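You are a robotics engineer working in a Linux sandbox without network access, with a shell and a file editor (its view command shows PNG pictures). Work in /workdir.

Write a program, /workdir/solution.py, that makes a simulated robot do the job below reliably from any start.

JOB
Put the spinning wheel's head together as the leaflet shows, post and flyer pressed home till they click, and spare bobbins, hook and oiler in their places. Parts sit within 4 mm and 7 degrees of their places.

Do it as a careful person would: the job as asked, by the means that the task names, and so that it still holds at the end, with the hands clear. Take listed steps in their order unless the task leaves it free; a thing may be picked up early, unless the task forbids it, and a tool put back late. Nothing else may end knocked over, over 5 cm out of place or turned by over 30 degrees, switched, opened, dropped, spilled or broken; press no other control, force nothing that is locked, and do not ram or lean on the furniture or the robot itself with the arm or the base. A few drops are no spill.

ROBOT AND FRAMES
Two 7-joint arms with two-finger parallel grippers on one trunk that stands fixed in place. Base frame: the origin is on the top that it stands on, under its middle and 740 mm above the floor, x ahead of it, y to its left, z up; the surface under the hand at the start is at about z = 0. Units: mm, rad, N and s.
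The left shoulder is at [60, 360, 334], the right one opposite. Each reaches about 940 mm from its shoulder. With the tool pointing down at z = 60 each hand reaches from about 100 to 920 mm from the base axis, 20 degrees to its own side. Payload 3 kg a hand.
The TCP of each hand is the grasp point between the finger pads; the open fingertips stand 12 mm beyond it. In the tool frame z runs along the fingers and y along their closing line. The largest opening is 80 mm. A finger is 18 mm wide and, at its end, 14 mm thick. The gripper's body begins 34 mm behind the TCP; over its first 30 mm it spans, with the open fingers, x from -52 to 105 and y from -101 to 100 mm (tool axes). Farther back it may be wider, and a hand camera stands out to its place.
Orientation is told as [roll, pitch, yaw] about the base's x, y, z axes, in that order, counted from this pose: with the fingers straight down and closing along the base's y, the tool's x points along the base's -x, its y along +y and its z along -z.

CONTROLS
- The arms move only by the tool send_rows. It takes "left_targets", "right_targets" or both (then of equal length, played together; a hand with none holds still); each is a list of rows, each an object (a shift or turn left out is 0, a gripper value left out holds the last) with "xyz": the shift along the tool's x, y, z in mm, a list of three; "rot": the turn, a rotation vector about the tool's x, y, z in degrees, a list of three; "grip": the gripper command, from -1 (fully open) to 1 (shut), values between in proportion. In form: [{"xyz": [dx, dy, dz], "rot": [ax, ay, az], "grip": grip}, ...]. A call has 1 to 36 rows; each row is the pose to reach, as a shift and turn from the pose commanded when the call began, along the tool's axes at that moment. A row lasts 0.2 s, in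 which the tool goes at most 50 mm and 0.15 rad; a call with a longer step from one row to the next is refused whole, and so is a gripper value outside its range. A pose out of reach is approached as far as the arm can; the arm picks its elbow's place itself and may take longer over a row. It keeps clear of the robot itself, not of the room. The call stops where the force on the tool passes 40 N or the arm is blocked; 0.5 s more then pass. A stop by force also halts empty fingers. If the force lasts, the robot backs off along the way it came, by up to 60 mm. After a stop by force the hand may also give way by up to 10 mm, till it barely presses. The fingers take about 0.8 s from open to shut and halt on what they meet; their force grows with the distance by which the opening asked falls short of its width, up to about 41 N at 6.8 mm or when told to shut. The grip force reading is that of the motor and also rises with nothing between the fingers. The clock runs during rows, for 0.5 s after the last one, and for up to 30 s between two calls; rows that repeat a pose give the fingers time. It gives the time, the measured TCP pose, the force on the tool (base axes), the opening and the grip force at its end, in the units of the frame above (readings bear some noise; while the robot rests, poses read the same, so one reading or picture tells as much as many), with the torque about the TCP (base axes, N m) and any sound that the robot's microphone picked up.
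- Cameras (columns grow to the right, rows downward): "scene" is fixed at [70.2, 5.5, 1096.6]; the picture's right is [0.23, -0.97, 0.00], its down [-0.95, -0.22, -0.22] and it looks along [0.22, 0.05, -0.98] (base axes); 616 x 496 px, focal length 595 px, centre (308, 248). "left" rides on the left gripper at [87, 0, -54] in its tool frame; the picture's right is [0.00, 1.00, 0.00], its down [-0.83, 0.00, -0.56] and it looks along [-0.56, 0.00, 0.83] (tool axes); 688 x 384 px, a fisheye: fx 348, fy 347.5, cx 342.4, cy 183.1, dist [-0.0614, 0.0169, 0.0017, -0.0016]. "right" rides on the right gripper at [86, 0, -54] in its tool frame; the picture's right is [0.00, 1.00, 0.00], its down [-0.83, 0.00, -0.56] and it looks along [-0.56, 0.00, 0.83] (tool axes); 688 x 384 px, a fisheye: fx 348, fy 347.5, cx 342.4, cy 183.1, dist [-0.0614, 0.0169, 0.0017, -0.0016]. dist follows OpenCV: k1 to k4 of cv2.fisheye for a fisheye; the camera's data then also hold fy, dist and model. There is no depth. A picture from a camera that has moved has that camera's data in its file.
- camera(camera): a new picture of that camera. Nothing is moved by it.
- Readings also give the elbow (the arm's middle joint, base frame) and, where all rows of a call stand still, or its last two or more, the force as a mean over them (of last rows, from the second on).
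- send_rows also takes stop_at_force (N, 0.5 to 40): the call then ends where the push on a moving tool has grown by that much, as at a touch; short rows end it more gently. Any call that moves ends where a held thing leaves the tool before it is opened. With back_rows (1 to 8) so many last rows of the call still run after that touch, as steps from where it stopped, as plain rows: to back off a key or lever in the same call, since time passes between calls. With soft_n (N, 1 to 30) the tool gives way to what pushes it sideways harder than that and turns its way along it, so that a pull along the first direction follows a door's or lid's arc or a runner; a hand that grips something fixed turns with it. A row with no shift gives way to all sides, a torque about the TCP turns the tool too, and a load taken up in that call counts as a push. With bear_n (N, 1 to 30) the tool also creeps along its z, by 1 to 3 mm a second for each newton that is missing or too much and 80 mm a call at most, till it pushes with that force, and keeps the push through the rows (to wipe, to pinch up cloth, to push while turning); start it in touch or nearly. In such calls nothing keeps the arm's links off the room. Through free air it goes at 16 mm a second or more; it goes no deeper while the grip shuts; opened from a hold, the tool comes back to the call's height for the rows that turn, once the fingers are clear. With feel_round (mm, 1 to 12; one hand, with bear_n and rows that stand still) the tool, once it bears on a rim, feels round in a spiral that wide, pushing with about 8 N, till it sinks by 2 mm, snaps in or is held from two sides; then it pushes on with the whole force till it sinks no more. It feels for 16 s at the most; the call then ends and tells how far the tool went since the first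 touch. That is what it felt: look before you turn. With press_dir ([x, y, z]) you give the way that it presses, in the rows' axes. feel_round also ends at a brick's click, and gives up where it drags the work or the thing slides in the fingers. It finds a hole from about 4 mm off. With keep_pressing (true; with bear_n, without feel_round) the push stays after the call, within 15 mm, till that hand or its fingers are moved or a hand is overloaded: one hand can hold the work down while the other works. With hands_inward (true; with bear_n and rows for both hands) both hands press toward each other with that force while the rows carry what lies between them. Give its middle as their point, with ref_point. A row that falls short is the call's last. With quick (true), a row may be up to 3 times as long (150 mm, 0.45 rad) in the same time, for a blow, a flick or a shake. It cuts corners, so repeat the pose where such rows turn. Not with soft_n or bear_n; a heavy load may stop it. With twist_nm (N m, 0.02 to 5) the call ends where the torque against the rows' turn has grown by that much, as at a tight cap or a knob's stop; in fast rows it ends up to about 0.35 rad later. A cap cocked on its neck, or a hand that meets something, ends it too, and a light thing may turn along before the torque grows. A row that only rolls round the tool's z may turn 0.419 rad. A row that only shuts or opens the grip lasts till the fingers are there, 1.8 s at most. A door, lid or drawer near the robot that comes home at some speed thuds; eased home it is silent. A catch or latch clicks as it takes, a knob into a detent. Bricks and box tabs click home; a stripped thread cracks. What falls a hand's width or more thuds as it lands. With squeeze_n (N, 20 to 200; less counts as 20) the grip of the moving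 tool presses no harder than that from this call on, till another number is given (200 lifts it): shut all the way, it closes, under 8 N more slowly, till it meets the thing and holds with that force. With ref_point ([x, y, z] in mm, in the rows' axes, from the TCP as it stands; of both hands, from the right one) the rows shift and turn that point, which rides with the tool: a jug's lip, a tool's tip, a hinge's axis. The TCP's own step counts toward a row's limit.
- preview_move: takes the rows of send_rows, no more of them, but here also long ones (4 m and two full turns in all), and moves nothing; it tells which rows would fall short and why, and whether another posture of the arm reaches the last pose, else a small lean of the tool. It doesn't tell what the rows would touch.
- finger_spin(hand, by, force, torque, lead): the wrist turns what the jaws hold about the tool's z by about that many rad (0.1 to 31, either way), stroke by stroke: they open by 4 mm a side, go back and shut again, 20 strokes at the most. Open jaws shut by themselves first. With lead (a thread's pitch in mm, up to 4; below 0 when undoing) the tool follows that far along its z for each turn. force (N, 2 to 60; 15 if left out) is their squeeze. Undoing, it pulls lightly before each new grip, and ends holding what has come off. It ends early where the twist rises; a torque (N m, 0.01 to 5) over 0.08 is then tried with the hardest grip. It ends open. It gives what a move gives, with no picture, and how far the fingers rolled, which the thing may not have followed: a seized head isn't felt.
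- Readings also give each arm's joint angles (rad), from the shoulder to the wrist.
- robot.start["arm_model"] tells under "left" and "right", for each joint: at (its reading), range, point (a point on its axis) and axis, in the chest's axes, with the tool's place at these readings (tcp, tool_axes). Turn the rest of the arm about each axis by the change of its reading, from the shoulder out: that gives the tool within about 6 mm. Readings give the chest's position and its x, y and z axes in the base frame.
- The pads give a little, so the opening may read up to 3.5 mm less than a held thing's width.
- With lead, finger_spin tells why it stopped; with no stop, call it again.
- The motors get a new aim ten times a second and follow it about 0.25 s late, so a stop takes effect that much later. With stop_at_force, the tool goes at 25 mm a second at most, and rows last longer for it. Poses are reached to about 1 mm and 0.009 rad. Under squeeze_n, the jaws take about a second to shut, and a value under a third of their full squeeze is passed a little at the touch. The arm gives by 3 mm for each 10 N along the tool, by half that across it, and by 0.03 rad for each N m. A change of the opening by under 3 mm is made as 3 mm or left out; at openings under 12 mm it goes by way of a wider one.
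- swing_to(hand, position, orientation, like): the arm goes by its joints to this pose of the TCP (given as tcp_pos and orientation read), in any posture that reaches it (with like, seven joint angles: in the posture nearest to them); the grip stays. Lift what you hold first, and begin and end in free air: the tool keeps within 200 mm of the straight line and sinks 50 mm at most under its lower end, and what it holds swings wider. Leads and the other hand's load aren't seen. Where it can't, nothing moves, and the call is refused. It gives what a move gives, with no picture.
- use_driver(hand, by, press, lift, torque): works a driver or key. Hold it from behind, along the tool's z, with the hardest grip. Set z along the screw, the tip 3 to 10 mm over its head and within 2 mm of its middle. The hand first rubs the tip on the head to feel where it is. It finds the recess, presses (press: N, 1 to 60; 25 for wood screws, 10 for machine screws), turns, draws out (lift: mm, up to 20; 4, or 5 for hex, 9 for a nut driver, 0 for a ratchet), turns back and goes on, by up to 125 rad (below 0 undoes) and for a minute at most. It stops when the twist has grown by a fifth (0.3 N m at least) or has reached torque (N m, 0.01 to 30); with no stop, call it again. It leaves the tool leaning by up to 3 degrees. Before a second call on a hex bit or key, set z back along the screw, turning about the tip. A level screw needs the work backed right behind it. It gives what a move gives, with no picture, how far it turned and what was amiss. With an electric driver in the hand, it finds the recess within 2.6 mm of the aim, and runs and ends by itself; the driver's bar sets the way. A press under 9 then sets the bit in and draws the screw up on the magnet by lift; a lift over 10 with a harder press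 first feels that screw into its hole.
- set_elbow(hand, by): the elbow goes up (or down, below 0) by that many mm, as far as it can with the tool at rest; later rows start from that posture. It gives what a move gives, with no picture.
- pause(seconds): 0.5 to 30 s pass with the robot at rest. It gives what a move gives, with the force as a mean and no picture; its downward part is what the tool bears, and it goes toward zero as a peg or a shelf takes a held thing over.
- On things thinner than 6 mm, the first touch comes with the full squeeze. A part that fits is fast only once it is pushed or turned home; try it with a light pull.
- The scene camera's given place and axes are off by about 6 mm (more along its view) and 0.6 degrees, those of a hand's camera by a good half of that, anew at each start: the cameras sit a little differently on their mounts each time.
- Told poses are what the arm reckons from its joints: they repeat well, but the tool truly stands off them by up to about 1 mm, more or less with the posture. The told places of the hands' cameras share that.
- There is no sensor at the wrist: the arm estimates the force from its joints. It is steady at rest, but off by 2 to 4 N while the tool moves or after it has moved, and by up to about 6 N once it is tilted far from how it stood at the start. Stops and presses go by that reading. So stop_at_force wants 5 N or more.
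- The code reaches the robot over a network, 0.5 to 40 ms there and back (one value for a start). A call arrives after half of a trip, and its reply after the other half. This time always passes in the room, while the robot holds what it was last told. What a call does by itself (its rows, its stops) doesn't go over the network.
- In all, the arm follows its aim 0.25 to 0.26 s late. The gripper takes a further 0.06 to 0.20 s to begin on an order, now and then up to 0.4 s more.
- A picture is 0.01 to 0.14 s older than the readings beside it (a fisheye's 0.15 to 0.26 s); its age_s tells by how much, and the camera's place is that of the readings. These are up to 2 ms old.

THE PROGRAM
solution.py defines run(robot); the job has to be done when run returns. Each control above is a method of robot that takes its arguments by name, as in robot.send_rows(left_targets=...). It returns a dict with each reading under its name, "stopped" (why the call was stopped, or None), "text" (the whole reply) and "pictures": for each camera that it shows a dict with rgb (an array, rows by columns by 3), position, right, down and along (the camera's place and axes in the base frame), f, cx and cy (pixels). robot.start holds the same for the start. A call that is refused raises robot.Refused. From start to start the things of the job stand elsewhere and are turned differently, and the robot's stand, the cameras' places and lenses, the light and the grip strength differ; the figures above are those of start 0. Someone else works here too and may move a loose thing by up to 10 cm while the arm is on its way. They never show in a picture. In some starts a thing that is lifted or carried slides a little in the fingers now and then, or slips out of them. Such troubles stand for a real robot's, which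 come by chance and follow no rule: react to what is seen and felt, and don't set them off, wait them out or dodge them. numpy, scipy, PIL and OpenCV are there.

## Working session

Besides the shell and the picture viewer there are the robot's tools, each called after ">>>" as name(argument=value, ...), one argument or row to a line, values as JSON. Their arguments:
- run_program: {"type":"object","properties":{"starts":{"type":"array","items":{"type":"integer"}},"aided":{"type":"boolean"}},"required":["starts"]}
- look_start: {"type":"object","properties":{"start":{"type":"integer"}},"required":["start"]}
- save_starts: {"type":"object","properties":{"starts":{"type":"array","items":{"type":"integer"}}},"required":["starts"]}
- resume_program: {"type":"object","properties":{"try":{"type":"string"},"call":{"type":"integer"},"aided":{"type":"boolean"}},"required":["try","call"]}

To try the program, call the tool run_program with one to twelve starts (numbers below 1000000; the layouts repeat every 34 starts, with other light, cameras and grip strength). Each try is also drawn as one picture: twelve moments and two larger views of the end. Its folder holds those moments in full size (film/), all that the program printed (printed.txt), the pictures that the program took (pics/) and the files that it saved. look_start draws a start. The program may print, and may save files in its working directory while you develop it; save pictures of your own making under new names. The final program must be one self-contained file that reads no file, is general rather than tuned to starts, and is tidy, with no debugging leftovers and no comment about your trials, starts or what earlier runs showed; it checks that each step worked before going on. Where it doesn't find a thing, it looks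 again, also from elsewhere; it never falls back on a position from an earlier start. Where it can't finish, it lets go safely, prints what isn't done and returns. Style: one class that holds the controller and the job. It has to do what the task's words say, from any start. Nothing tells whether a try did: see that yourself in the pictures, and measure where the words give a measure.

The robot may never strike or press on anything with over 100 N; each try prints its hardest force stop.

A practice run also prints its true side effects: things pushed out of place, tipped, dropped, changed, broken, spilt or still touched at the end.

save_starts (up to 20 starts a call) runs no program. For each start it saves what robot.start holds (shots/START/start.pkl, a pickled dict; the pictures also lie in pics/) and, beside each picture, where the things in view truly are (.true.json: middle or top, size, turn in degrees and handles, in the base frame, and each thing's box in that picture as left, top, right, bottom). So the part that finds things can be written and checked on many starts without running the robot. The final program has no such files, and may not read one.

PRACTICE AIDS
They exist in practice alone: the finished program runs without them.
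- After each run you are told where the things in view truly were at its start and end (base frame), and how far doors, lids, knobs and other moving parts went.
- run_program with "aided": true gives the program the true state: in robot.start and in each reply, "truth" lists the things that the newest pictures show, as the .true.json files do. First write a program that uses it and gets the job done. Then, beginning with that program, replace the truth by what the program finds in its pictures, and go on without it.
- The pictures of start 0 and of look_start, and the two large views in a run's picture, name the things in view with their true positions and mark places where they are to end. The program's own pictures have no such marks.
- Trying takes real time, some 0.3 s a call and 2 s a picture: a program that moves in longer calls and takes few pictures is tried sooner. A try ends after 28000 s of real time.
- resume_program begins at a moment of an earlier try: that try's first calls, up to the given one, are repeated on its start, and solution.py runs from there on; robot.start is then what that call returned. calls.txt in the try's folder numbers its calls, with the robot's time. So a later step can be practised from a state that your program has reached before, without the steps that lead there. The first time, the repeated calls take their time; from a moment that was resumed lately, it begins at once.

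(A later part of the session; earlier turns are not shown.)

```bash
cd /workdir/my; sed -n 1,270p src/8_do.py
```

```text
    # ------------------------------------------------------------ taking and setting down

    def refit(self, name, views):
        """Match the base or a board anew; it counts as shifted only if that matches better."""
        firm = [part for part in self.group(name)[1:] if name != 'base' or part not in ON_AXLE]
        pose, model = levelled(self.at[name]), self.model_of(name, firm)
        still, shifted = (sought([name, *firm], model, pose, (far, far, 0.2, 0.05, 0.05, far / 2.5), pose) for far in (0.6, 5))
        self.fit([still], views, (3.5, 2, 1.5))
        self.fit([shifted], views, (16, 10, 6, 3.5, 2, 1.5))
        item = shifted if shifted.support > 1.12 * still.support + 0.04 and shifted.count > 60 else still
        if item.count > 60 and item.support < SEEN:
            return False
        self.move(name, item.pose)
        return True

    def track_base(self, views):
        """Match the base anew; if it is no longer about where it was, look for it."""
        if not self.refit('base', views):
            self.draw_back()
            self.locate('base')
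            raise Setback('the base had moved')

    def match_held(self, arm, views, sideways):
        """The best match of a held part; only a view from the side shows how it has slid or turned between the fingers."""
        end_on = abs(arm.grip[:3, 2] @ unit(spot(CAMERA_MOUNT))) > 0.93
        slide, lean = (3, 4) if sideways else (1.2, 0.02 if end_on else 1.2)
        sag, items = -unit(arm.tool[2, :3] * (1, 0, 1)), []
        for slid, turned in product((0, 5, 10), (0, 4, -4, 9, -9, 16, -16, 25, -25)):
            pose = shift(*slid * sag) @ turn(Y, turned) @ arm.grip
            items.append(sought([arm.load], MODELS[arm.load], pose, (slide, 0.4, slide, 0.5, lean, 0.5), np.eye(4), arm.hand))
            self.fit(items[-1:], views, (10, 6, 3.5, 2, 1.5))
            if not sideways or items[0].evidence > 0.65:
                break
        return max(items, key=lambda item: item.evidence * (1.1 if item is items[0] else 1))

    def watch(self, arm):
        """Views from a hand, and from the other one if it stands by."""
        other = self.other(arm)
        return [self.snap(each.hand) for each in ((arm, other) if other.watching or other.way_out else (arm,))]

    def take_aim(self, arm):
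        """Match a held part and the base about its way in, each against the other; tell whether the part matched well."""
        name, views = arm.load, self.watch(arm)
        self.track_base(views)
        match, parts, pairs = self.match_held(arm, views, self.other(arm).watching), GOES_ON.get(name, []), []
        for offset in [(0, 0), *2.2 * ANY_ROLL[::4, :2, 0]]:
            pose = levelled(self.at['base']) @ shift(*offset)
            base = sought(['base', *parts], self.model_of('base', parts), pose, (2, 2, 0.6, 0.1, 0.1, 0.3), pose @ shift(*mouth(name)))
            base.focus = mouth(name)
            pairs.append((copy(match), base))
            self.fit(pairs[-1], views, (6, 4, 3, 2, 1.5))
        held, base = max(pairs, key=lambda pair: (pair[0].evidence + pair[1].evidence) * (1.05 if pair is pairs[0] else 1))
        if base.support > SEEN:
            self.move('base', base.pose)
        if held.support > SEEN:
            arm.grip = held.pose
        slip = untwist(arm.grip @ arm.hold.pose)
        if np.linalg.norm(slip[:3]) > 7 or np.degrees(np.linalg.norm(slip[3:])) > 8:
            arm.hold = arm.hold._replace(pose=inverse(arm.grip))
            raise Setback(f'the {name} has shifted in the fingers')
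        return held.support > 1.3 * SEEN

    def recheck(self, name, view):
        """Match a part anew from close by; if it is not there, look for its board or for itself."""
        board, before = self.on.get(name, (None,))[0], self.at[name]
        if not board or self.refit(board, [view]):
            item = sought([name], MODELS[name], self.at[name], (3, 3, 0.5, 0.7, 0.7, 3), shift(*spot(self.at[name])))
            self.fit([item], [view], (4, 2.5, 1.5) if board else (9, 6, 3.5, 2, 1.5))
            if item.support > SEEN:
                self.at[name] = item.pose
            if item.evidence > SEEN:
                return
        if board:
            self.locate(board)
        if not board or np.linalg.norm(spot(self.at[name]) - spot(before)) < 4:
            self.locate(name)
        raise Setback(f'the {name} had moved')

    def take(self, arm, name, hold):
        path, before = self.reach(self.pick_stations(arm, name, hold), width=opening(hold)).path, self.at[name]
        self.recheck(name, self.snap(arm.hand))
        path = self.at[name] @ inverse(before) @ path
        arm.aim, arm.way_out = arm.tool, [path[0]]
        if not self.send(arm, path[1:3], stop_at_force=14):
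            arm.aim = arm.tool
            self.send(arm, [path[3]], stop_at_force=10)
        miss = spot(inverse(arm.tool) @ path[3])
        if np.linalg.norm(miss) > 3:
            self.give_up_grip(arm, name, f'the fingers met something beside the {name}')
        self.jaws(arm, 0, squeeze_n=PARTS[name].squeeze)
        if not -4 < arm.width - hold.width < (2 if hold.askew is None else 14):
            self.jaws(arm, opening(hold))
            self.give_up_grip(arm, name, f'the fingers did not close on the {name}')
        miss = spot(inverse(arm.tool) @ path[3])
        arm.load, arm.hold, arm.grip = name, hold._replace(askew=None), shift(miss[0], 0, miss[2]) @ inverse(hold.pose)
        self.taken_from[name] = self.at[name]
        self.on.pop(name, None)
        self.forget(name)
        arm.way_out = [path[4]]
        self.withdraw(arm)
        if arm.width > hold.width + 2:
            self.jaws(arm, 0, squeeze_n=PARTS[name].squeeze)
        if arm.width > hold.width + 2:
            self.send(arm, [path[3]], stop_at_force=8)
            self.let_go(arm, 25)
            self.give_up_grip(arm, name, f'the {name} sat askew in the fingers')

    def give_up_grip(self, arm, name, reason):
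        """Draw back from a part that the fingers missed, and see how it lies now."""
        self.withdraw(arm)
        if name not in self.on:
            self.locate(name)
        raise Setback(reason)

    def withdraw(self, arm):
        way, arm.way_out = arm.way_out, []
        if way and self.send(arm, way):
            raise Setback(f'the {arm.hand} hand was stopped as it drew back')

    def let_go(self, arm, clear):
        name, arm.load = arm.load, None
        self.jaws(arm, min(arm.hold.width + clear, 80))
        self.at[name] = arm.tool @ arm.grip
        arm.way_out = [arm.aim @ shift(z=-50)]

    def shed(self, arm):
        """After a slip the part may still hang in the fingers: if so, lower it as far as there is room and let it go."""
        arm.slipped, start = False, arm.tool
        self.jaws(arm, 0, squeeze_n=20)
        if arm.width > 0.4:
            solids, balls, way, low = self.obstacles(), self.tool_balls(arm.width + 24), arm.joints[None], start
            for tool in subdivide([start, shift(z=-600) @ start], 8):
                way = follow(arm, way[0], [tool])
                if (way is None or not self.at_ease(arm, way, solids, self.other(arm).joints)
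                        or clearance(solids, carry(tool[None], balls[:, :3]), balls[:, 3])[0] < 2):
                    break
                low = tool
            self.send(arm, [low], stop_at_force=7)
            self.jaws(arm, min(arm.width + 24, 80))
            arm.way_out = [start] + arm.way_out

    def set_down(self, arm, pose, fall):
        """Put what a hand holds down in a pose, from which it may fall a little."""
        name, self.at[arm.load] = arm.load, pose
        stations = list(islice(self.pick_stations(arm, name, arm.hold), 4))
        self.forget(name)
        path = self.reach(station._replace(path=station.path[[4, 3]], joints=station.joints[[4, 3]]) for station in stations).path
        arm.way_out = [path[0]]
        if not self.send(arm, [shift(z=14) @ path[1]], stop_at_force=12):
            self.send(arm, [shift(z=-1.5) @ path[1]], step=2, stop_at_force=6)
        self.let_go(arm, 14)
        self.at[name] = shift(z=-fall) @ path[1] @ inverse(arm.hold.pose)
        self.withdraw(arm)
        self.recheck(name, self.snap(arm.hand))

    def drag(self, name, handle, holds, pose):
        """Grip a thing by a handle and draw it to another pose without lifting it."""
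        change, ways = pose @ inverse(self.at[name]), []
        for hold in holds:
            tools = self.at[handle] @ PARTS[handle].turns @ hold.pose
            paths = np.stack([tools @ shift(z=-55), tools @ shift(z=-20), tools], 1)
            for arm in self.free_arms():
                balls, others = self.tool_balls(opening(hold)), self.obstacles(self.group(name))
                for station in islice(self.stations(arm, paths, self.tilt_costs(tools), balls, self.obstacles(), 0.3), 3):
                    onward = change @ station.path[::-1]
                    way = follow(arm, station.joints[-1], onward)
                    if way is not None and self.at_ease(arm, way, others, RESTING):
                        ways.append(station._replace(index=hold))
        station = self.reach(sorted(ways, key=lambda station: station.cost), width=opening(holds[0]))
        arm, before = station.arm, self.at['base']
        self.track_base([self.snap(arm.hand)])
        path = self.at['base'] @ inverse(before) @ station.path
        arm.aim, arm.way_out = arm.tool, [path[0]]
        if self.send(arm, path[1:], stop_at_force=12):
            raise Setback(f'the fingers met something beside the {handle}')
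        self.jaws(arm, 0, squeeze_n=200)
        gripped = arm.width > station.index.width - 4
        if gripped:
            self.send(arm, [pose @ inverse(self.at[name]) @ path[2]], step=6, stop_at_force=20)
            self.move(name, arm.tool @ inverse(path[2]) @ self.at[name])
        self.jaws(arm, opening(station.index))
        arm.way_out = [arm.aim @ shift(z=-55)]
        self.withdraw(arm)
        if not gripped:
            raise Setback(f'the fingers did not close on the {handle}')

    def move_aside(self, name, grasps, wanted, fall=0, clear_of=None):
        """Set a part down elsewhere, taking it first unless it is in a hand."""
        arm, hold, pose = self.detour(name, grasps, wanted, fall, clear_of)
        if not arm.load:
            self.take(arm, name, hold)
        self.set_down(arm, pose, fall)

    def make_way(self, name, grasps):
        """Change something so that a part can be brought to its place: move a part in the way, the part itself or the base."""
        def clear_away(other, fall=0):
            self.move_aside(other, self.grasps(other), list(self.fitting_grasps(other)), fall, spot(self.at[name]))

        def shift_base(grasps):
            if 'post' not in self.group('base'):
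                raise NoPlan(f'no hand can bring the {name} to its place')
            self.drag('base', 'post', POST_HANDLES, self.better_base(name, grasps))

        wanted = list(self.fitting_grasps(name))
        if not wanted:
            return shift_base(None)
        blockers = [(other, freed) for other, freed in self.blockers(name) if len(freed) > len(grasps)]
        remedies = [partial(clear_away, other) for other, freed in blockers if any(self.placings(name, freed))]
        remedies += [partial(self.move_aside, name, grasps, wanted)] + [partial(clear_away, other) for other, _ in blockers]
        remedies += [partial(self.move_aside, name, grasps, wanted, FALLS[1])] + [partial(shift_base, grasps)] * bool(grasps)
        remedies += [partial(self.move_aside, name, grasps, [], fall) for fall in FALLS]
        self.first_that_works(remedies, f'no hand can take the {name}')

    def first_that_works(self, steps, complaint):
        for step in steps:
            with suppress(NoPlan):
                return step()
        raise NoPlan(complaint)

    def lay_aside(self, arm):
        """Set down what a hand holds, if possible so that it can be taken anew for its place."""
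        if arm.load:
            steps = [partial(self.move_aside, arm.load, [(0, arm, arm.hold)], wanted, fall)
                     for fall in FALLS for wanted in (list(self.fitting_grasps(arm.load)), [])]
            self.first_that_works(steps, f'there is nowhere to set the {arm.load} down')

    def fetch(self, name):
        """Get a part into a hand in such a way that it can be put in its place."""
        for _ in range(4):
            grasps = self.grasps(name)
            for hold, station in islice(self.placings(name, grasps), 1):
                self.take(station.arm, name, hold)
                return station.arm
            self.make_way(name, grasps)
        raise Setback(f'there is no way to bring the {name} to its place')

    # ------------------------------------------------------------ putting in place

    def back_spindle(self, stations, beside):
        """Push the spindle home with shut fingertips and leave them there."""
        station = self.reach(stations, beside, 0)
        arm = station.arm
        arm.way_out = [station.path[1], station.path[0]]
        if self.send(arm, [station.path[1]], stop_at_force=14) or self.send(arm, [station.path[-1]], step=6, stop_at_force=16):
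            self.spindle_in_doubt = True
            raise Setback('the fingers met something on their way to the whorl')
        self.note_spindle(0)

    def short(self, name):
        """How far a part on the axle is short of its place."""
        return short_of(name, 1)[2, 3] * spot(inverse(PLACES[name]) @ self.on[name][1])[2]

    def note_spindle(self, out):
        """Note how far the spindle stands out; as it goes in, it takes along what is on it."""
        way = max(self.short('spindle') - out, 0)
        self.on.update({part: ('base', self.on[part][1] @ short_of(part, way)) for part in THREADED if part in self.group('base')})
        self.on['spindle'] = 'base', PLACES['spindle'] @ short_of('spindle', out)
        self.move('base', self.at['base'])

    def gauge_spindle(self):
        """See how far the spindle stands out of the post."""
        views = []
        for _ in range(3):
            views.append(self.look(carry(self.place_of('spindle'), np.linspace(0, -90 * Z, 5)), 220, views, without=['spindle']))
            self.track_base(views)
            place = self.place_of('spindle')
            items = [sought(['spindle'], MODELS['spindle'], place @ short_of('spindle', mm), (1, 1, 4, 1, 1, 0.1), place) for mm in range(0, 110, 5)]
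            for item in items:
                self.fit([item], views, (5, 3, 2, 1.5))
            best = max(items, key=lambda item: item.evidence)
```

```bash
cd /workdir/my; sed -n 270,500p src/8_do.py
```

```text
            best = max(items, key=lambda item: item.evidence)
            if best.support > 1.2 * SEEN:
                self.spindle_in_doubt = False
                return self.note_spindle(max(-spot(inverse(place) @ best.pose)[2], 0))
        raise Setback('the whorl is not to be seen')

    def observe(self, station):
        """Bring the other hand to where it sees a held part and its way in from the side, if it can get there."""
        arm, other = station.arm, self.other(station.arm)
        part, goal, heights = arm.tool @ arm.grip, spot(self.at['base'], mouth(arm.load)), fill(MODELS[arm.load].solids)[:, 2]
        points = np.vstack([carry(part, np.linspace(heights.min() * Z, heights.max() * Z, 6)),
                            np.linspace(spot(part, PARTS[arm.load].tip * Z), goal, 5)[:-1]])
        side = arm.tool[:3, 1] * np.sign(arm.tool[:3, 1] @ (other.shoulder - goal)) + 0.6 * Z
        for distance in (210, 350):
            with suppress(Setback):
                self.reach(self.viewpoints([other], points, distance, facing=side, partner=station.joints[[0, 4, 6]], beside=arm), True)
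                other.watching = True
                return

    def sight(self, station, wary):
        """Take aim; when wary, or when the part does not look as it should, with the other hand watching."""
        arm, other = station.arm, self.other(station.arm)
        if wary or not self.take_aim(arm):
            if not other.watching and not other.way_out:
                self.observe(station)
            self.take_aim(arm)

    def enter(self, arm, roll, offsets):
        """Feel a held part's tip into its hole or onto its pin; give the pose in which it will be home, or None."""
        name, entry = arm.load, PARTS[arm.load].entry
        for offset in offsets:
            goal = self.place_of(name) @ roll @ shift(*offset)
            before, within = (goal @ short_of(name, mm) @ inverse(arm.grip) for mm in (entry + 4, entry - 8))
            if not self.send(arm, [before], stop_at_force=12):
                self.send(arm, [within], step=2, stop_at_force=7)
            went = np.linalg.norm(spot(arm.tool) - spot(within)) < 3
            if went and name in ON_AXLE:
                place = self.place_of(name)
                self.track_base(self.watch(arm))
                went = abs(spot(inverse(place) @ self.place_of(name))[2]) < 3
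            if went:
                return goal
            self.send(arm, [before])
        return None

    def press_home(self, arm, way, most, backer=None):
        """Push on in short steps until the part clicks; a hand that backs it comes to meet it, so that the spindle stays home."""
        for _ in range(16):
            if backer and not self.clicked:
                self.send(backer, [shift(*-1.2 * way) @ backer.aim])
            if self.clicked or -arm.force @ way > most or self.send(arm, [shift(*(1.0 if backer else 1.5) * way) @ arm.aim]):
                break
        if not self.clicked:
            raise Setback(f'the {arm.load} did not click')

    def ease_off(self, arm, way):
        """Take the push off a part."""
        for _ in range(3):
            if -arm.force @ way > 4:
                self.send(arm, [shift(*0.3 * (arm.force @ way) * way) @ arm.aim])

    def share_end_play(self, arm, way):
        """Pull the flyer lightly till the whorl bears on the post, then leave the spindle's end play on both sides of it."""
        self.send(arm, [shift(*-5.5 * way) @ arm.tool], step=2)
        self.withdraw(self.other(arm))
        self.send(arm, [shift(*3 * way) @ arm.aim])

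    def line_up(self, arm):
        """Bring a held part before its place and aim it, with the other hand behind the spindle if it is to go on that."""
        name, self.other(arm).watching = arm.load, False
        station = self.reach(station for _, station in self.placings(name, [(0, arm, arm.hold)]))
        if name not in THREADED or self.setbacks:
            self.sight(station, self.setbacks or name in ('post', 'spindle'))
        if name in THREADED:
            try:
                self.back_spindle(self.backings(station), True)
            except NoPlan:
                self.spindle_in_doubt = self.may_go_unbacked(name)
                if not self.spindle_in_doubt:
                    self.park(arm)
                    self.back_spindle(self.backings(station), True)
                    self.reach([station], beside=True)
            self.take_aim(arm)
        return station

    def find_way_in(self, arm, station):
        """Go by sight, then by feel, until the tip of a held part is in; give the pose in which the part will be home."""
        name = arm.load
        for attempt, offsets in enumerate(PROBES):
            if attempt:
                self.sight(station, True)
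            if name in ON_AXLE and not self.other(arm).way_out:
                offsets = self.random.permutation(offsets)[:1]
            arm.aim, arm.way_out = arm.tool, [station.path[0]]
            goal = self.enter(arm, PARTS[name].turns[station.index], offsets)
            if goal is not None:
                return goal
        raise Setback(f'the {name} did not find its way in')

    def put(self, arm):
        """Bring the part in a hand to its place and let it go there."""
        name, hold, other = arm.load, arm.hold, self.other(arm)
        station = self.line_up(arm)
        self.clicked = False
        goal = self.find_way_in(arm, station)
        way, on_axle = -short_of(name, 1)[2, 3] * goal[:3, 2], name in ON_AXLE
        end = goal @ short_of(name, hold.early) @ inverse(arm.grip)
        beyond = -4 if name == 'flyer' else 0 if hold.early or on_axle else 2
        self.send(arm, [shift(*beyond * way) @ end], step=4, stop_at_force=9)
        if name == 'post':
            self.press_home(arm, way, 34)
        elif name == 'flyer':
            self.press_home(arm, way, 28, other)
            self.share_end_play(arm, way)
        elif (spot(end) - spot(arm.tool)) @ way > 4:
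            raise Setback(f'the {name} stuck on its way in')
        self.withdraw(other)
        if not on_axle:
            self.ease_off(arm, way)
        self.let_go(arm, 8)
        self.withdraw(arm)
        for part in THREADED[:THREADED.index(name)] if name in THREADED else ():
            if self.short(part) > hold.early:
                self.on[part] = 'base', PLACES[part] @ short_of(part, hold.early)
        self.on[name] = 'base', PLACES[name] @ short_of(name, hold.early * on_axle)
        self.move('base', self.at['base'])

    def in_place(self, name, view):
        """Whether a view shows a part in its place."""
        if not self.refit('base', [view]):
            return False
        item = sought([name], MODELS[name], self.at[name], (0.5, 0.5, 3, 1, 1, 0.1), self.at[name])
        self.fit([item], [view], (5, 3, 2, 1.5))
        return item.support > SEEN and abs(spot(inverse(self.at[name]) @ item.pose)[2]) < 4

    def confirm(self, name, arm):
        """Make sure that a part is where it was put, looking again from elsewhere if need be."""
        views = [self.snap(arm.hand)]
        for _ in range(2):
            if self.in_place(name, views[-1]):
                return
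            with suppress(Setback):
                views.append(self.look(self.points_of(name), 200, views, without=[name]))
        if not self.in_place(name, views[-1]):
            self.locate('base')
            self.locate(name)
            if not self.has_arrived(name):
                raise Setback(f'the {name} did not stay in its place')

    def has_arrived(self, name):
        """Whether a part that was looked for is in its place, or so far along the axle that it can be pushed home."""
        off = inverse(self.place_of(name)) @ self.at[name]
        short = short_of(name, 1)[2, 3] * off[2, 3]
        allowed = PARTS[name].entry - 12 if name in ON_AXLE else 4
        if np.hypot(*off[:2, 3]) < 4 and angle(off[:3, 2], Z) < 7 and -4 < short < allowed:
            if self.clicked or name not in ('post', 'flyer'):
                self.on[name] = 'base', PLACES[name] @ short_of(name, max(short, 0) * (name in ON_AXLE))
        return name in self.group('base')

    def assemble(self, name):
        """Put a part in its place, going on from whatever a setback has left."""
        for arm in self.arms.values():
            if arm.load and (arm.load != name or not any(self.placings(name, [(0, arm, arm.hold)]))):
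                self.lay_aside(arm)
            elif self.setbacks % 3 == 2:
                with suppress(NoPlan):
                    self.lay_aside(arm)
        holders = {arm.load: arm for arm in self.arms.values()}
        for part in PARTS:
            if part not in self.at and part not in holders:
                self.locate(part)
        with suppress(NoPlan):
            self.seat_spindle()
        if name in holders or not self.has_arrived(name):
            arm = holders.get(name) or self.fetch(name)
            self.put(arm)
            self.confirm(name, arm)

    def seat_spindle(self):
        """If the spindle stands out, push it home by its whorl, or else draw it home by its tip."""
        if self.spindle_in_doubt:
            self.gauge_spindle()
        if 'spindle' in self.group('base') and self.short('spindle') > 3:
            try:
                self.back_spindle(merge(*(self.whorl_stations(arm) for arm in self.free_arms()), key=lambda station: station.cost), False)
                self.draw_back()
            except NoPlan:
                self.drag('spindle', 'spindle', SHAFT_HANDLES, self.place_of('spindle'))
                self.note_spindle(0)

    # ------------------------------------------------------------ the whole job

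    def draw_back(self):
        for arm in self.arms.values():
            with suppress(Setback, Slip):
                if arm.slipped:
                    self.shed(arm)
                self.withdraw(arm)

    def see_to(self, name):
        """Put one part in its place; whatever goes wrong, draw back and try again."""
        for self.setbacks in range(TRIES):
            try:
                if name not in self.group('base'):
                    self.assemble(name)
                return self.seat_spindle()
            except Exception as trouble:
                print(f'Setback with the {name}: {trouble}.')
                self.draw_back()
        raise Setback(f'the {name} could not be put in its place')

    def work(self):
        try:
            self.survey()
            self.first_base = self.at['base']
            for name in PARTS:
                self.see_to(name)
        except Setback as trouble:
            print(f'Stopped: {trouble}.')
        for step, arm in product((self.lay_aside, self.make_room), self.arms.values()):
            self.draw_back()
            with suppress(Setback, Slip):
                step(arm)
        missing = [name for name in PARTS if name not in self.group('base')]
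        print('Not done: ' + ', '.join(missing) + '.' if missing else 'The head is put together.')


def run(robot):
    Job(robot).work()
```

```bash
cd /workdir/my; cat src/6_tfind.py
```

```text
    # ------------------------------------------------------------ finding

    def group(self, name):
        return [name] + [part for part, (carrier, _) in self.on.items() if carrier == name]

    def model_of(self, name, parts=None):
        """The model of a thing with all that it carries, or with some of those parts."""
        parts = self.group(name)[1:] if parts is None else parts
        return combined([(np.eye(4), MODELS[name])] + [(self.on[part][1], MODELS[part]) for part in parts])

    def move(self, name, pose):
        """Note a new pose of a thing, and with it those of the parts that it carries."""
        self.at[name] = pose
        self.at.update({part: pose @ self.on[part][1] for part in self.group(name)[1:]})

    def forget(self, name):
        for thing in self.group(name):
            self.at.pop(thing, None)

    def points_of(self, name):
        return carry(self.at[name], fill(MODELS[name].solids, 30)[:, :3])

    def overhead(self, views, masks, grid, stuff, z):
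        """For each view a map of how much the spots at a height look like a stuff, and one of how well it shows them."""
        maps = []
        for view, mask in zip(views, masks):
            points = (spot(inverse(self.eye(view)), (0, 0, z)) + grid @ self.eye(view)[:2, :3]).astype(np.float32)
            pixels = project(view, points)
            tint = sample(np.dstack([view.tint - self.table_tint[view.camera], mask.astype(np.float32)]), pixels)
            weight = in_picture(view, pixels) * (1 - tint[..., 2]) * view.focal[0] ** 2 / np.sum(points ** 2, -1)
            maps.append((likeness(tint[..., :2], stuff), np.minimum(weight, 0.7)))
        return np.float32(maps).swapaxes(0, 1)

    def matches(self, name, views, area, level, without):
        """Where in an area the colours in the views best match a thing that rests at a level: scores, rests and poses."""
        def within_and_beside(like, weight):
            """Maps of how much a spot speaks for a match that covers it, and against one beside it; unseen spots speak against."""
            total = weight.sum(0) + 0.08
            return np.sum(like * weight, 0) / total, ((np.sum(np.sqrt(like) * weight, 0) + 0.06) / total) ** 2

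        model = self.model_of(name)
        size = np.ptp(fill(model.solids, 9)[:, :3], axis=0).max() + 18
        cell = float(np.clip(size / 30, 3, 8))
        grid, found = chart(area, cell), []
        if not grid.size:
            return found
        masks = [silhouettes(view, self.eye(view), self.bodies(view, without) + [(np.eye(4), self.keep_out)]) for view in views]
        for tilt, roll in RESTS[name]:
            rest = resting(model, tilt, roll)
            layers = template(model, rest, cell)
            maps = [within_and_beside(*self.overhead(views, masks, grid, stuff, level + z)) for stuff, z, _, _ in layers]
            is_round = tilt % 180 == 0 and all(s.round for s in model.solids)
            for yaw in (0,) if is_round else range(0, 360, 6 if size > 200 else 12):
                score = 0
                for (_, _, points, weights), pair in zip(layers, maps):
                    cells = np.rint(points @ turn(Z, yaw)[:2, :2].T / cell).astype(int)
                    span = np.abs(cells).max()
                    kernel = np.zeros((2 * span + 1,) * 2, np.float32)
                    np.add.at(kernel, tuple((cells + span).T), weights)
                    for like, half in zip(pair, (kernel.clip(min=0), kernel.clip(max=0))):
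                        score = score + cv2.filter2D(like, -1, half, borderType=cv2.BORDER_CONSTANT)
                peaks = np.argwhere((score == cv2.dilate(score, np.ones((9, 9)))) & (score > 0.1))
                found += [(score[i, k], (tilt, roll, level), shift(*grid[i, k], level) @ turn(Z, yaw) @ rest) for i, k in peaks]
        return found

    def guesses(self, name, views, area):
        """Likely poses of a thing, each with its score and with whether it is raised: once work is under way, a part may lie on the base or a board."""
        group, model = self.group(name), self.model_of(name)
        inner = fill(model.solids, 9)[:, :3]
        size = np.ptp(inner, axis=0).max() + 18
        tops = [top for top in TOPS if top in self.at and name in PARTS and self.first_base is not None]
        found = self.matches(name, views, area, 0, group)
        for top in tops:
            near = np.array([np.clip(span, *limits) for span, limits in zip(around(self.points_of(top), size / 2), area)])
            found += [match for share in (0.5, 1) for match in self.matches(name, views, near, share * TOPS[top], group + tops)]
        ground = pack([(self.at[top], MODELS[top].solids) for top in tops])
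        known, kept = self.obstacles(group if name in PARTS else self.at), []
        for score, rest, T in sorted(found, key=lambda match: -match[0])[:900]:
            rivals = [np.linalg.norm(carry(T, inner) - points, axis=1).max() for _, other, points, _ in kept if other == rest]
            if len(rivals) < (3 if rest[2] else 6) and min(rivals, default=size) > 0.45 * size:
                pose = settled(model, T, ground) if rest[2] else T
                rise = spot(pose, middle_of(model))[2] - spot(T, middle_of(model))[2]
                on_table = all(low + 15 < v < high - 15 for v, (low, high) in zip(spot(pose, middle_of(model)), self.top))
                if on_table and -0.8 * rest[2] <= rise < 14 and distances(known, carry(pose, inner)).min() > -3:
                    kept.append((score, rest, carry(T, inner), pose))
        return [(score, pose, rest[2] > 0) for score, rest, _, pose in kept if score > 0.5 * kept[0][0]]

    def colouring(self, item, views):
        """From 0 to 1, how well the colours in some views agree with those of a match."""
        own, likes = pack([(item.pose, item.model.solids)]), [0.0]
        for view, solid in product(views, item.model.solids):
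            eye, balls = self.eye(view), fill([solid], 4)
            points = carry(item.pose, balls[:, :3])
            points += balls[:, 3:] * unit(spot(eye) - points)
            pixels = project(view, carry(inverse(eye), points))
            shown = in_picture(view, pixels) & ~hidden(own, spot(eye), points, 3) & ~hidden(pack(self.bodies(view, item.names)), spot(eye), points)
            likes += list(likeness(sample(view.tint, pixels[shown]) - self.table_tint[view.camera], solid.stuff))
        return np.mean(likes)

    def find(self, name, views, area=None, expected=()):
        """The poses in which some views may show a thing with what it carries, as matched items, the best first."""
        model, items = self.model_of(name), []
        guesses = self.guesses(name, views, area or self.top)
        guesses += [(score, T @ roll, raised) for score, T, raised in guesses[:3] for roll in ANY_ROLL[2:12:2] if name == 'post' and abs(T[2, 2]) > 0.9]
        guesses += [(max(guesses[0][0] if guesses else 0, 0.35), pose, raised) for pose, raised in expected]
        for score, T, raised in guesses:
            middle = spot(T, middle_of(model))
            item = sought(self.group(name), model, T, (8, 8, 2 * raised, 3 * raised, 3 * raised, 8), shift(*middle))
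            shown = self.showing(middle, views)
            blur = 6 * shown[-1].focal[0] / np.linalg.norm(spot(shown[-1].told) - middle) * (1 if name in PARTS else 2)
            self.fit([item], shown, np.geomspace(max(blur, 3), 1.8, 5))
            item.rating = np.sqrt(score) * item.support * item.count / (item.count + 25) * (1 - 0.1 * raised)
            item.raised, item.colour = raised, self.colouring(item, shown)
            item.score = score  #DBG
            items.append(item)
        fair = sorted((item for item in items if item.rating > 0.12), key=lambda item: -item.rating)
        ties = sum(item.rating > 0.82 * fair[0].rating for item in fair)
        return sorted(fair[:ties], key=lambda item: -item.rating * (item.colour + 0.1)) + fair[ties:]

    def glimpse(self, name, views):
        """Note the best match for a thing, if there is a fair one."""
        for item in self.find(name, views)[:1]:
            if item.rating > 0.15:
                self.move(name, item.pose)
        return name in self.at

    def showing(self, point, views):
        """The three views that show a point largest."""
        def size(view):
            seen = spot(inverse(self.eye(view)), point)
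            return in_picture(view, project(view, seen), 10) * view.focal[0] / np.linalg.norm(seen)
        return sorted(views, key=size)[-3:]

    def calibrate(self, views):
        """Match the large things and the cameras' places on their mounts together."""
        names = [*TOPS, 'red bobbin', 'green bobbin']
        items = [sought([name], MODELS[name], self.at[name], (15, 15, 0, 0, 0, 3), shift(*spot(self.at[name]))) for name in names]
        self.fit(items, views, (12, 8, 5, 3, 2, 1.5), calibrate=True)
        for name, item in zip(TOPS, items):
            self.move(name, item.pose)

    def map_table(self, views):
        """Find how far the table reaches, with the wall behind it, and fence off the leaflets and whatever else is not of this job."""
        cell, self.keep_out = 10, []
        grid = chart(TABLE, cell)
        masks = [silhouettes(view, self.eye(view), self.bodies(view)) for view in views]
        like, weight = self.overhead(views, masks, grid, 'table', 0)
        bare = np.max(like * (weight > 0.05), 0) > 0.5
        depths = np.max(ndimage.binary_opening(bare, np.ones((5, 3))) * grid[..., 0], 0)
        sides = grid[0, depths > 0, 1]
        self.wall = max(np.percentile(depths[depths > 0], 90), NEAREST_WALL)
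        self.top = (0, self.wall), (sides.min(), sides.max() + cell)
        other = ~bare & (weight.max(0) > 0.1) & (grid[..., 0] < self.wall - cell)
        other &= (grid[..., 1] > sides.min()) & (grid[..., 1] < sides.max() - 30)
        paper = np.max(self.overhead(views, masks, grid, 'paper', 0)[0] * (weight > 0.05), 0) > 0.5
        sheets, count = ndimage.label(ndimage.binary_opening(ndimage.binary_closing(other & paper, np.ones((3, 3))), np.ones((3, 3))))
        for label in range(1, count + 1):
            sheet = sheets == label
            columns = np.flatnonzero(sheet.any(0))
            x, y = grid[np.argmax(sheet[:, columns], 0), columns].T
            if len(columns) > 15 and np.median(x) > 350:
                slope, offset = theilslopes(x, y)[:2]
                ends = np.array([(offset + slope * v - cell, v, 0) for v in y[np.abs(x - offset - slope * y) < 2 * cell][[0, -1]]])
                self.keep_out += easel(frame(ends.mean(0), Z, (1, -slope, 0)), np.linalg.norm(ends[1] - ends[0]) + 3 * cell)
        things = self.obstacles(table=False)
        other &= distances(things, np.c_[grid.reshape(-1, 2), np.full(other.size, 10)]).min(1).reshape(other.shape) > 15
        blobs, _ = ndimage.label(ndimage.uniform_filter((other & (grid[..., 0] > 100)).astype(float), 8) > 0.72)
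        for label in np.flatnonzero(np.bincount(blobs.ravel()) > 75)[1:]:
            middle, (length, width), yaw = cv2.minAreaRect(grid[blobs == label])
            self.keep_out.append(slab(length + 70, width + 70, 105, 'other', at=shift(*middle) @ turn(Z, yaw)))
        self.dbg_map = bare, other, paper  #DBG

    def sweep(self, offset):
        """Views from high above all along the table, from places that are shifted by an offset."""
        views = []
        for hand, y, roll in SWEEP:
            arm = self.arms[hand]
            options = [(ahead, up, more) for ahead in (0, 40, 80) for up in (0, 50) for more in (0, 20, -20)]
            tools = np.array([frame(np.add((330 + ahead, y, 470 + up), offset), -Z, Y) @ turn(Z, roll + more)
                              for ahead, up, more in options]) @ inverse(CAMERA_MOUNT)
            costs = np.abs(options) @ (1 / 40, 1 / 50, 1 / 10)
            with suppress(Setback):
                if not arm.load:
                    self.reach(self.stations(arm, tools[:, None], costs, self.tool_balls(arm.width), self.obstacles(), 20))
                    views.append(self.snap(hand))
        return views + [self.snap('scene')]

    def look(self, points, distance, unlike=(), arms=None, without=()):
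        """A view of some points from a free hand."""
        return self.snap(self.reach(self.viewpoints(arms or self.free_arms(), points, distance, without, unlike)).arm.hand)

    def survey(self):
        """Find all things, and learn how the cameras sit."""
        self.on = {part: (board, T) for board, seats in SEATS.items() for part, T in seats.items()}
        self.keep_out = [box((0, 800), (-2000, 2000), (0, 170), 'other'), box((470, 800), (-2000, 2000), (0, 280), 'other')]
        views, unknown = [], self.keep_out
        for offset in (0, 0, 0), (50, 120, 0), (-40, -120, 0):
            self.keep_out = unknown
            views += self.sweep(offset)
            self.keep_out = []
            if all([name in self.at or self.glimpse(name, views) for name in TOPS]):
                break
        else:
            raise Setback('the base or a board is not to be seen')
        self.calibrate(views)
        self.map_table(views)
        loose = [name for name in PARTS if name not in self.on]
        for name in loose:
            self.glimpse(name, views)
        for hand, board in (('right', 'bobbin board'), ('left', 'spindle board')):
            close = []
            for name in ('base', board, 'base'):
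                with suppress(Setback):
                    close.append(self.look(self.points_of(name), 250, close, [self.arms[hand]], self.group(name)))
            views += close
        self.calibrate(views)
        self.map_table(views)
        for name in loose:
            with suppress(Setback):
                self.locate(name, views)

    def inspect(self, name, item, views):
        """Look at a match from close by, from up to three sides; give the best match there, and add the views to the others."""
        close = []
        for count in range(3):
            self.move(name, item.pose)
            points = self.points_of(name)
            with suppress(Setback):
                close.append(self.look(points, 200 if name in PARTS else 300, close, without=self.group(name)))
            self.forget(name)
            if close:
                item = next(iter(self.find(name, close, around(points, 30), [(item.pose, item.raised)])), None)
            if not item or (count and not 0.6 * SURE < item.rating < SURE) or (item.rating > 1.4 * SURE and not item.raised):
                break
        views += close
        return item

    def search(self, name, views, last, expected):
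        """The pose of a thing, made sure of from close by; go on to further views, first about its last place, until it is found."""
        tried, best = [], None
        for attempt in range(5):
            if attempt > 2:
                views += self.sweep(self.random.uniform((-120, -130, -90), (60, 130, 0)))
            elif attempt or not views:
                with suppress(Setback):
                    views.append(self.look(last * (1, 1, 0) + (110 + 50 * attempt) * np.array([X, Y, -X, -Y]), 330 + 50 * attempt, views[-2:]))
            for item in self.find(name, views, None, expected) if views else ():
                middle = spot(item.pose, middle_of(item.model))
                if all(np.linalg.norm(middle - other) > 25 for other in tried) and (item.rating > 0.2 or attempt > 1):
                    tried.append(middle)
                    item = self.inspect(name, item, views)
                    if item and (not best or item.rating > best.rating):
                        best = item
                    if (best and best.rating > SURE) or len(tried) > 2 * attempt + 1:
                        break
            if best and best.rating > SURE - 0.025 * attempt:
                return best.pose
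        raise Setback(f'the {name} is not to be found')

    def locate(self, name, views=()):
        """Find a thing anew. A part may be where it was, where it was taken from, or on its way in."""
        before = self.at.get(name)
        last = self.lost_at if before is None else spot(before)
        expected = [] if views else [(T, name in PARTS) for T in (before, self.taken_from.get(name)) if T is not None]
        if name in PARTS and not views and np.linalg.norm(last - spot(self.at['base'], mouth(name))) < 170:
            expected += [(self.place_of(name) @ short_of(name, mm), True) for mm in range(0, PARTS[name].entry if name in ON_AXLE else 1, 10)]
        self.on.pop(name, None)
        self.forget(name)
        try:
            self.move(name, self.search(name, list(views), last, expected))
        finally:
            if name in TOPS and name not in self.at:
                self.move(name, before)
```

```bash
cd /workdir; cat my/log.py; cat my/devjob.py; cat my/x5.py; ls runs | tail -8; ls runs/033_start149 | head -30
```

```text
"""dev subclass with step logging"""
from devjob import *
import functools, traceback
TRUE={'base':'spinning head base','post':'bearing post','spindle':'whorl spindle','washer':'leather washer','empty bobbin':'empty bobbin','flyer':'wooden flyer','knob':'tension knob','inner pin':'steel bobbin pin','outer pin':'steel bobbin pin','red bobbin':'red wool bobbin','green bobbin':'green wool bobbin','oiler':'yellow oiler','hook':'blue threading hook','spindle board':'spindle parts board','bobbin board':'bobbin board'}
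MID={'base':15,'post':52.5,'spindle':61,'flyer':-20,'knob':2,'hook':54,'oiler':40,'spindle board':25,'bobbin board':18}
def f1(v): return '('+' '.join('%.1f'%x for x in np.ravel(v))+')'
def d6(T): return f1(untwist(T)*(1,1,1,57.3,57.3,57.3))
class Log(Dev):
    def __init__(s,robot):
        s.dbg_found=[]; s.depth=0; s.truth={}; s.calls=0
        s.out=open('log.txt','w') if type(robot).__name__!='Fake' else sys.stdout
        import sol
        def tell(*a):
            s.say('>>>',*a)
            if sys.exc_info()[0] and not issubclass(sys.exc_info()[0],(Setback,Slip)): traceback.print_exc(file=sys.stdout)
            if s.out is not sys.stdout: print('%.0f'%s.reply.get('clock',0),*a,flush=True)
        sol.print=tell
        super().__init__(robot)
    def say(s,*a):
        print('%5.0f #%d v%d'%(s.reply.get('clock',0),sum(v[0] for v in s.robot.t.values()),len(s.views)-1),' '*s.depth,*a,flush=True,file=s.out)
    def snap(s,camera):
        n=len(s.robot.truths); v=super().snap(camera); v.truth=s.robot.truths[-1] if len(s.robot.truths)>n else []; v.on=dict(s.on); v.keep_out=list(s.keep_out); v.top=s.top; v.wall=s.wall; v.table_tint=dict(s.table_tint); s.views.append(SimpleNamespace(**{k:x for k,x in vars(v).items() if k not in('image','tint')})); return v
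    def err(s,name,T=None):
        """belief minus truth from the last views"""
        T=s.at.get(name) if T is None else T
        if T is None: return ''
        p=spot(T,(0,0,MID.get(name,0)))
        for v in s.views[::-1][:3]:
            c=[t for t in v.truth if t['name']==TRUE[name]]
            if c:
                t=min(c,key=lambda t:np.linalg.norm(p-t['centre']))
                return 'err%s tilt %d'%(f1(p-t['centre']),t['tilt'])+(' dyaw %.1f'%((np.degrees(np.arctan2(T[1,0],T[0,0]))-t['yaw']+180)%360-180) if name not in PARTS else '')
        return ''
    def note(s,reply):
        if reply.get('stopped') or reply.get('heard'):
            s.reply=reply; s.say('   !',str(reply.get('stopped'))[:150],reply.get('heard') or '','F',f1(reply['left_wrist_force']),f1(reply['right_wrist_force']))
        for k,v in reply.items():
            if 'leant' in k or 'leant' in str(v)[:300] and k!='text': s.say('   LEANT',k,str(v)[:100],[np.round(reply[h+'_joint angles'],3).tolist() for h in HANDS]); print('LEANT',k,str(v)[:80],'%.0f'%reply['clock'])
        super().note(reply)
    def fit(s,items,views,*a,**k):
        old=[i.pose for i in items]; super().fit(items,views,*a,**k)
        s.its+=items
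        if not s.quiet:
            for i,o in zip(items,old): s.say('fit',i.names[0],d6(inverse(i.axes)@i.pose@inverse(o)@i.axes),'sup %.2f n %d'%(i.support,i.count),s.err(i.names[0],s.arms[i.hand].tool@i.pose if i.hand else i.pose))
    quiet=False; its=[]
    def refit(s,name,views):
        s.quiet=True; s.its=[]; o=s.at[name]
        try: r=super().refit(name,views)
        finally: s.quiet=s.aiming
        if s.aiming and r and s.at[name] is s.its[0].pose: return r
        s.say('refit',name,r,*['%s sup %.2f n %d%s'%(f1((untwist(i.pose@inverse(o)@shift(*spot(o)))-np.r_[spot(o),0,0,0])[[0,1,5]]*(1,1,57.3)),i.support,i.count,'*'*(i.pose is s.at[name])) for i in s.its],s.err(name)); return r
    def find(s,name,views,*a):
        s.quiet=True; t=time.process_time()
        try: r=super().find(name,views,*a)
        finally: s.quiet=False
        s.say('find',name,len(views),*(['%.2f'%r[0].rating,'raised'*int(r[0].raised),f1(spot(r[0].pose)),s.err(name,r[0].pose)] if r else []),' '.join('%.2f'%i.rating for i in r[1:4]),'%.0fs'%(time.process_time()-t)); return r
    def take(s,arm,name,hold):
        s.tag=name; s.say('TAKE',name,arm.hand,'hold',[h.pose is hold.pose for h in PARTS[name].holds].index(True),hold.askew is not None,f1(hold.pose[:3,3]),f1(hold.pose[:3,2]),hold.width,hold.early)
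        super().take(arm,name,hold); s.say('took w %.1f'%arm.width,d6(arm.grip@hold.pose))
    def enter(s,arm,roll,offsets):
        r=super().enter(arm,roll,offsets); s.say('enter',len(offsets),r is not None,'F',f1(arm.force)); return r
    def let_go(s,arm,clear):
        name=arm.load; s.say('let go',name,'F',f1(arm.force),'w %.1f'%arm.width,'rel',f1(spot(inverse(s.place_of(name))@arm.tool@arm.grip))); super().let_go(arm,clear)
    def take_aim(s,arm):
        g=arm.grip; b=s.at['base']; name=arm.load; s.quiet=True; s.its=[]; r=None; s.aiming=True
        try: r=super().take_aim(arm); return r
        finally:
            s.quiet=s.aiming=False; I=s.its[-14:]
            if len(I)==14 and arm.load:
                k=max(range(7),key=lambda k:(I[2*k].evidence+I[2*k+1].evidence)*(1 if k else 1.05))
                s.say('aim',name,r,'W'*s.other(arm).watching,'grip',d6(arm.grip@inverse(g)),'sup %.2f n %d'%(I[2*k].support,I[2*k].count),'base',k,f1(spot(s.at['base'],mouth(name))-spot(b,mouth(name))),'sup %.2f n %d'%(I[2*k+1].support,I[2*k+1].count),s.err(name,arm.tool@arm.grip),s.err('base'))
    aiming=False
    def map_table(s,views):
        super().map_table(views); s.say('table',s.top,len(s.keep_out))
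    def note_spindle(s,out):
        super().note_spindle(out); s.say('spindle out %.1f'%out,s.err('spindle'))
    def in_place(s,name,views):
        r=super().in_place(name,views); s.say('in_place',name,r); return r
    def score(s):
        if not s.robot.truths or s.first_base is None: return
        n=len(s.views); s.setbacks=0; s.snap('scene')
        with suppress(Setback): s.look(s.points_of('base')+60*Z,330,without=s.group('base'))
        T=[t for v in s.views[n:] for t in v.truth]; b=[t for t in T if t['name']==TRUE['base']][0]
        B=shift(*b['centre'][:2])@turn(Z,b['yaw']); out=[]
        for name in PARTS:
            c=[t for t in T if t['name']==TRUE[name]]
            if not c: out.append(name+' unseen'); continue
            p=spot(PLACES[name],(0,0,MID.get(name,0))); t=min(c,key=lambda t:np.linalg.norm(spot(inverse(B),t['centre'])-p)); e=spot(inverse(B),t['centre'])-p
            tilt=min(t['tilt']%90,-t['tilt']%90)
            if np.linalg.norm(e)>2.5 or tilt>3 or name in ON_AXLE: out.append('%s %s'%(name[:4],f1(e))+' tilt %d'%t['tilt']*(tilt>2))
        print('SCORE',out,'base moved %.0f'%np.linalg.norm(spot(B)-spot(s.first_base)),'t %.0f'%s.reply['clock'])
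    def work(s):
        try: super().work(); s.score()
        except Exception: traceback.print_exc(file=sys.stdout)
        finally: s.save()
def traced(name):
    def f(s,*a,**k):
        s.say(name.upper(),*[getattr(x,'hand',x) if not isinstance(x,np.ndarray) else f1(spot(x) if x.shape==(4,4) else x) for x in a if isinstance(x,(str,SimpleNamespace,np.ndarray))]); s.depth+=1
        try: return getattr(super(Log,s),name)(*a,**k)
        finally: s.depth-=1
    setattr(Log,name,f)
for n in ('locate','put','set_down','drag','back_spindle','observe','press_home','see_to','better_base','detour','make_way','lay_aside','shed','gauge_spindle'): traced(n)
class Drop(Log):
    """lets parts fall while they are carried"""
    def __init__(s,robot,names=None):
        super().__init__(robot); import os,re
        m=re.search(r'start(\d+)',os.getcwd()); h=int(m.group(1)) if m else int(robot.start['pictures']['scene']['rgb'][::7,::7].sum())
        s.rng=np.random.default_rng(h); s.drops=names or list(PARTS)[h%4::4]; s.count=None; print('drops',s.drops,'cwd',os.getcwd()[-20:])
    def put(s,arm):
        if arm.load in s.drops: s.drops.remove(arm.load); s.count=int(s.rng.integers(0,3))
        try: super().put(arm)
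        finally: s.count=None
    def drop(s,arm):
        s.count=None; s.say('DROP',arm.load,f1(spot(arm.tool)))
        s.robot.send_rows(**{arm.hand+'_targets':[{'grip':-1}]*2}); s.jaws(arm,0)
    def travel(s,arm,way):
        if s.count is not None and arm.load and way:
            for k,goal in enumerate(way):
                if k==min(s.count,len(way)-1):
                    super().travel(arm,[arm.joints+(goal-arm.joints)*s.rng.uniform(.2,1)]); s.drop(arm)
                super().travel(arm,[goal])
        else: super().travel(arm,way)
"""dev subclass: truth-based world, logging"""
import sys; sys.path.insert(0,'/workdir/my')
from sol import *
import sol, pickle, time, json
np.set_printoptions(precision=2,suppress=True,linewidth=200)
ON_SB={'spindle':shift(1,-67.5,47)@ALONG_X@shift(z=-61.3),'hook':shift(-75,2.5,6),'inner pin':shift(0,77.5,65),'outer pin':shift(75,77.5,65)}
ON_BB={'washer':shift(-85,-66.7,25)@ALONG_X,'empty bobbin':shift(12.5,-65.5,45.7)@ALONG_X,'red bobbin':shift(70,2.6,62.5),'green bobbin':shift(70,77.6,62.5),'flyer':shift(-16.8,27.3,38)@ALONG_X}
def world_of(things,leaf=None):
    th={t['name']:t for t in things}; W={}
    def P(t,z=0): return shift(t['centre'][0],t['centre'][1],z)@turn(Z,t['yaw'])
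    if 'spinning head base' in th: W['base']=P(th['spinning head base'])
    if 'spinning head leaflet' in th and leaf is not None: leaf+=easel(P(th['spinning head leaflet'])@shift(y=-96.5)@turn(Z,90),420)
    if 'spindle parts board' in th: W['spindle board']=P(th['spindle parts board'])
    elif 'blue threading hook' in th: W['spindle board']=P(th['blue threading hook'])@shift(75,-2)
    if 'bobbin board' in th: W['bobbin board']=P(th['bobbin board'])
    elif 'red wool bobbin' in th: W['bobbin board']=P(th['red wool bobbin'])@shift(-70,-9)
    for b,on in (('spindle board',ON_SB),('bobbin board',ON_BB)):
        if b in W: W.update({n:W[b]@T for n,T in on.items()})
    if 'bearing post' in th:
        t=th['bearing post']; W['post']=P(t,18)@turn(Z,180)@ALONG_X@shift(z=-50.5) if t['tilt'] else P(t,24)
    if 'tension knob' in th:
        t=th['tension knob']; W['knob']=P(t,11)@ALONG_X@shift(z=-2) if t['tilt'] else P(t,18)
    if 'yellow oiler' in th: W['oiler']=P(th['yellow oiler'])
    return W
def layout(n,leaf=None):
    th=[]
    for c in ['scene','left','right']: th+=json.load(open(f'/workdir/shots/{n}/pics/000_{c}.true.json'))['things']
    return world_of(th,leaf)
class Timed:
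    def __init__(s,r): s.truths=[]; s.r=r; s.t={}; s.start=r.start; s.Refused=r.Refused
    def __getattr__(s,n):
        def f(**k):
            t=time.time()
            try:
                r=getattr(s.r,n)(**k)
                if n=='camera' and 'truth' in r: s.truths.append(r['truth'])
                return r
            finally: a=s.t.setdefault(n,[0,0]); a[0]+=1; a[1]+=time.time()-t
        return f
class Dev(Job):
    def __init__(s,robot):
        s.views=[]; s.t0=time.time(); s.tag=''
        super().__init__(Timed(robot))
    def snap(s,camera):
        v=super().snap(camera); v.tag=s.tag; v.at=dict(s.at); v.clock=s.reply['clock']; v.mount=dict(s.mount); return v
    def swing(s,arm,joints,halvings=2):
        if halvings==1 and not getattr(s,'told',None) is s.goal:
            s.told=s.goal; o=s.other(arm); way=np.linspace(arm.joints,s.goal,7)
            s.say('REFUSED',arm.hand,arm.joints.tolist(),np.round(s.goal,3).tolist(),o.joints.tolist(),ball_gaps(*s.hull(arm,link_poses(arm,way)),*s.hull(o,link_poses(o,o.joints))).round(),s.arm_gaps(arm,link_poses(arm,way),s.obstacles()).round())
        if halvings==2: s.goal=joints
        if halvings==0: s.say('  refused half')
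        return super().swing(arm,joints,halvings)
    def save(s):
        print('real',round(time.time()-s.t0),'cpu',round(time.process_time()),{k:(v[0],round(v[1])) for k,v in s.robot.t.items()})
        pickle.dump([{k:x for k,x in vars(v).items() if k not in('image','tint')} for v in s.views],open('views.pkl','wb'))
from x4 import *
def near(j,hand,q,qo,extra=()):
    arm=j.arms[hand]; L=link_poses(arm,np.array(q)); c,r=j.hull(arm,L); c=c[0]
    hb=np.vstack([HAND_BALLS,finger_balls(40)]); H=carry(L[0,6],hb[:,:3])
    print('tool',spot(L[0,6]).round(),'z',L[0,6,:3,2].round(2),'x',L[0,6,:3,0].round(2),'wrist',spot(L[0,5]).round(),'elbow',spot(L[0,3]).round())
    groups={'stand%d'%i:[(np.eye(4),[s])] for i,s in enumerate(STAND)}; groups.update({'keep%d'%i:[(np.eye(4),[s])] for i,s in enumerate(j.keep_out)})
    groups.update({n:[(T,MODELS[n].solids)] for n,T in j.at.items()}); groups['wall']=[(np.eye(4),[box((j.wall,1000),(-3000,3000),(0,2000),'w')])]
    n=len(ARM_BALLS)
    for k,g in groups.items():
        d=distances(pack(g),c[:n]).min(1)-r[:n]; d[:9]=999; dh=(distances(pack(g),H).min(1)-hb[:,3]).min()
        if min(d.min(),dh)<70: print('  ',k,'arm %.0f ball %d'%(d.min(),d.argmin()),ARM_BALLS[d.argmin()],'hand %.0f'%dh)
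    o=j.other(arm); co,ro=j.hull(o,link_poses(o,np.array(qo))); D=np.linalg.norm(c[:,None]-co[0],axis=-1)-r[:,None]-ro
    print('   other %.0f'%D.min(),np.unravel_index(D.argmin(),D.shape))
    D=np.linalg.norm(c[:,None]-c,axis=-1)-r[:,None]-r; link=np.r_[ARM_LINK,np.full(len(r)-n,7)]
    for a,b in ((0,5),(1,5),(2,5),(3,6),(4,7),(1,7),(2,7),(3,7),(1,6),(2,6),(4,6),(0,6),(0,7)):
        print('   self',a,b,'%.0f'%D[link==a][:,link==b].min(),end='')
    print()
if __name__=='__main__':
    j,vs=at_view('033_start149',[45]); print(j.wall)
    R=[0.414, 0.26, 0.803, 2.398, -0.113, 0.923, -0.452]
    for q in ([-0.394, -0.012, -1.251, 2.655, 1.401, 0.553, 0.752],[-0.26, -0.552, -1.101, 2.717, 0.272, 1.117, 0.223]): near(j,'left',q,R)
    j,vs=at_view('033_start149',[83])
    a,b=np.array([0.297, -0.641, 0.115, 1.438, -0.311, 1.278, -1.827]),np.array([0.343, -1.34, -0.297, 1.359, -0.236, 1.282, -1.392])
    for s in (0,.5,1): near(j,'left',a+s*(b-a),[1.018, 0.649, 0.394, 1.925, -0.407, 2.093, -0.798])
031_start157
032_start157
033_start145
033_start148
033_start149
033_start154
033_start158
033_start191
calls.txt
film
film.png
log.txt
pics
printed.txt
solution.py
views.pkl
```

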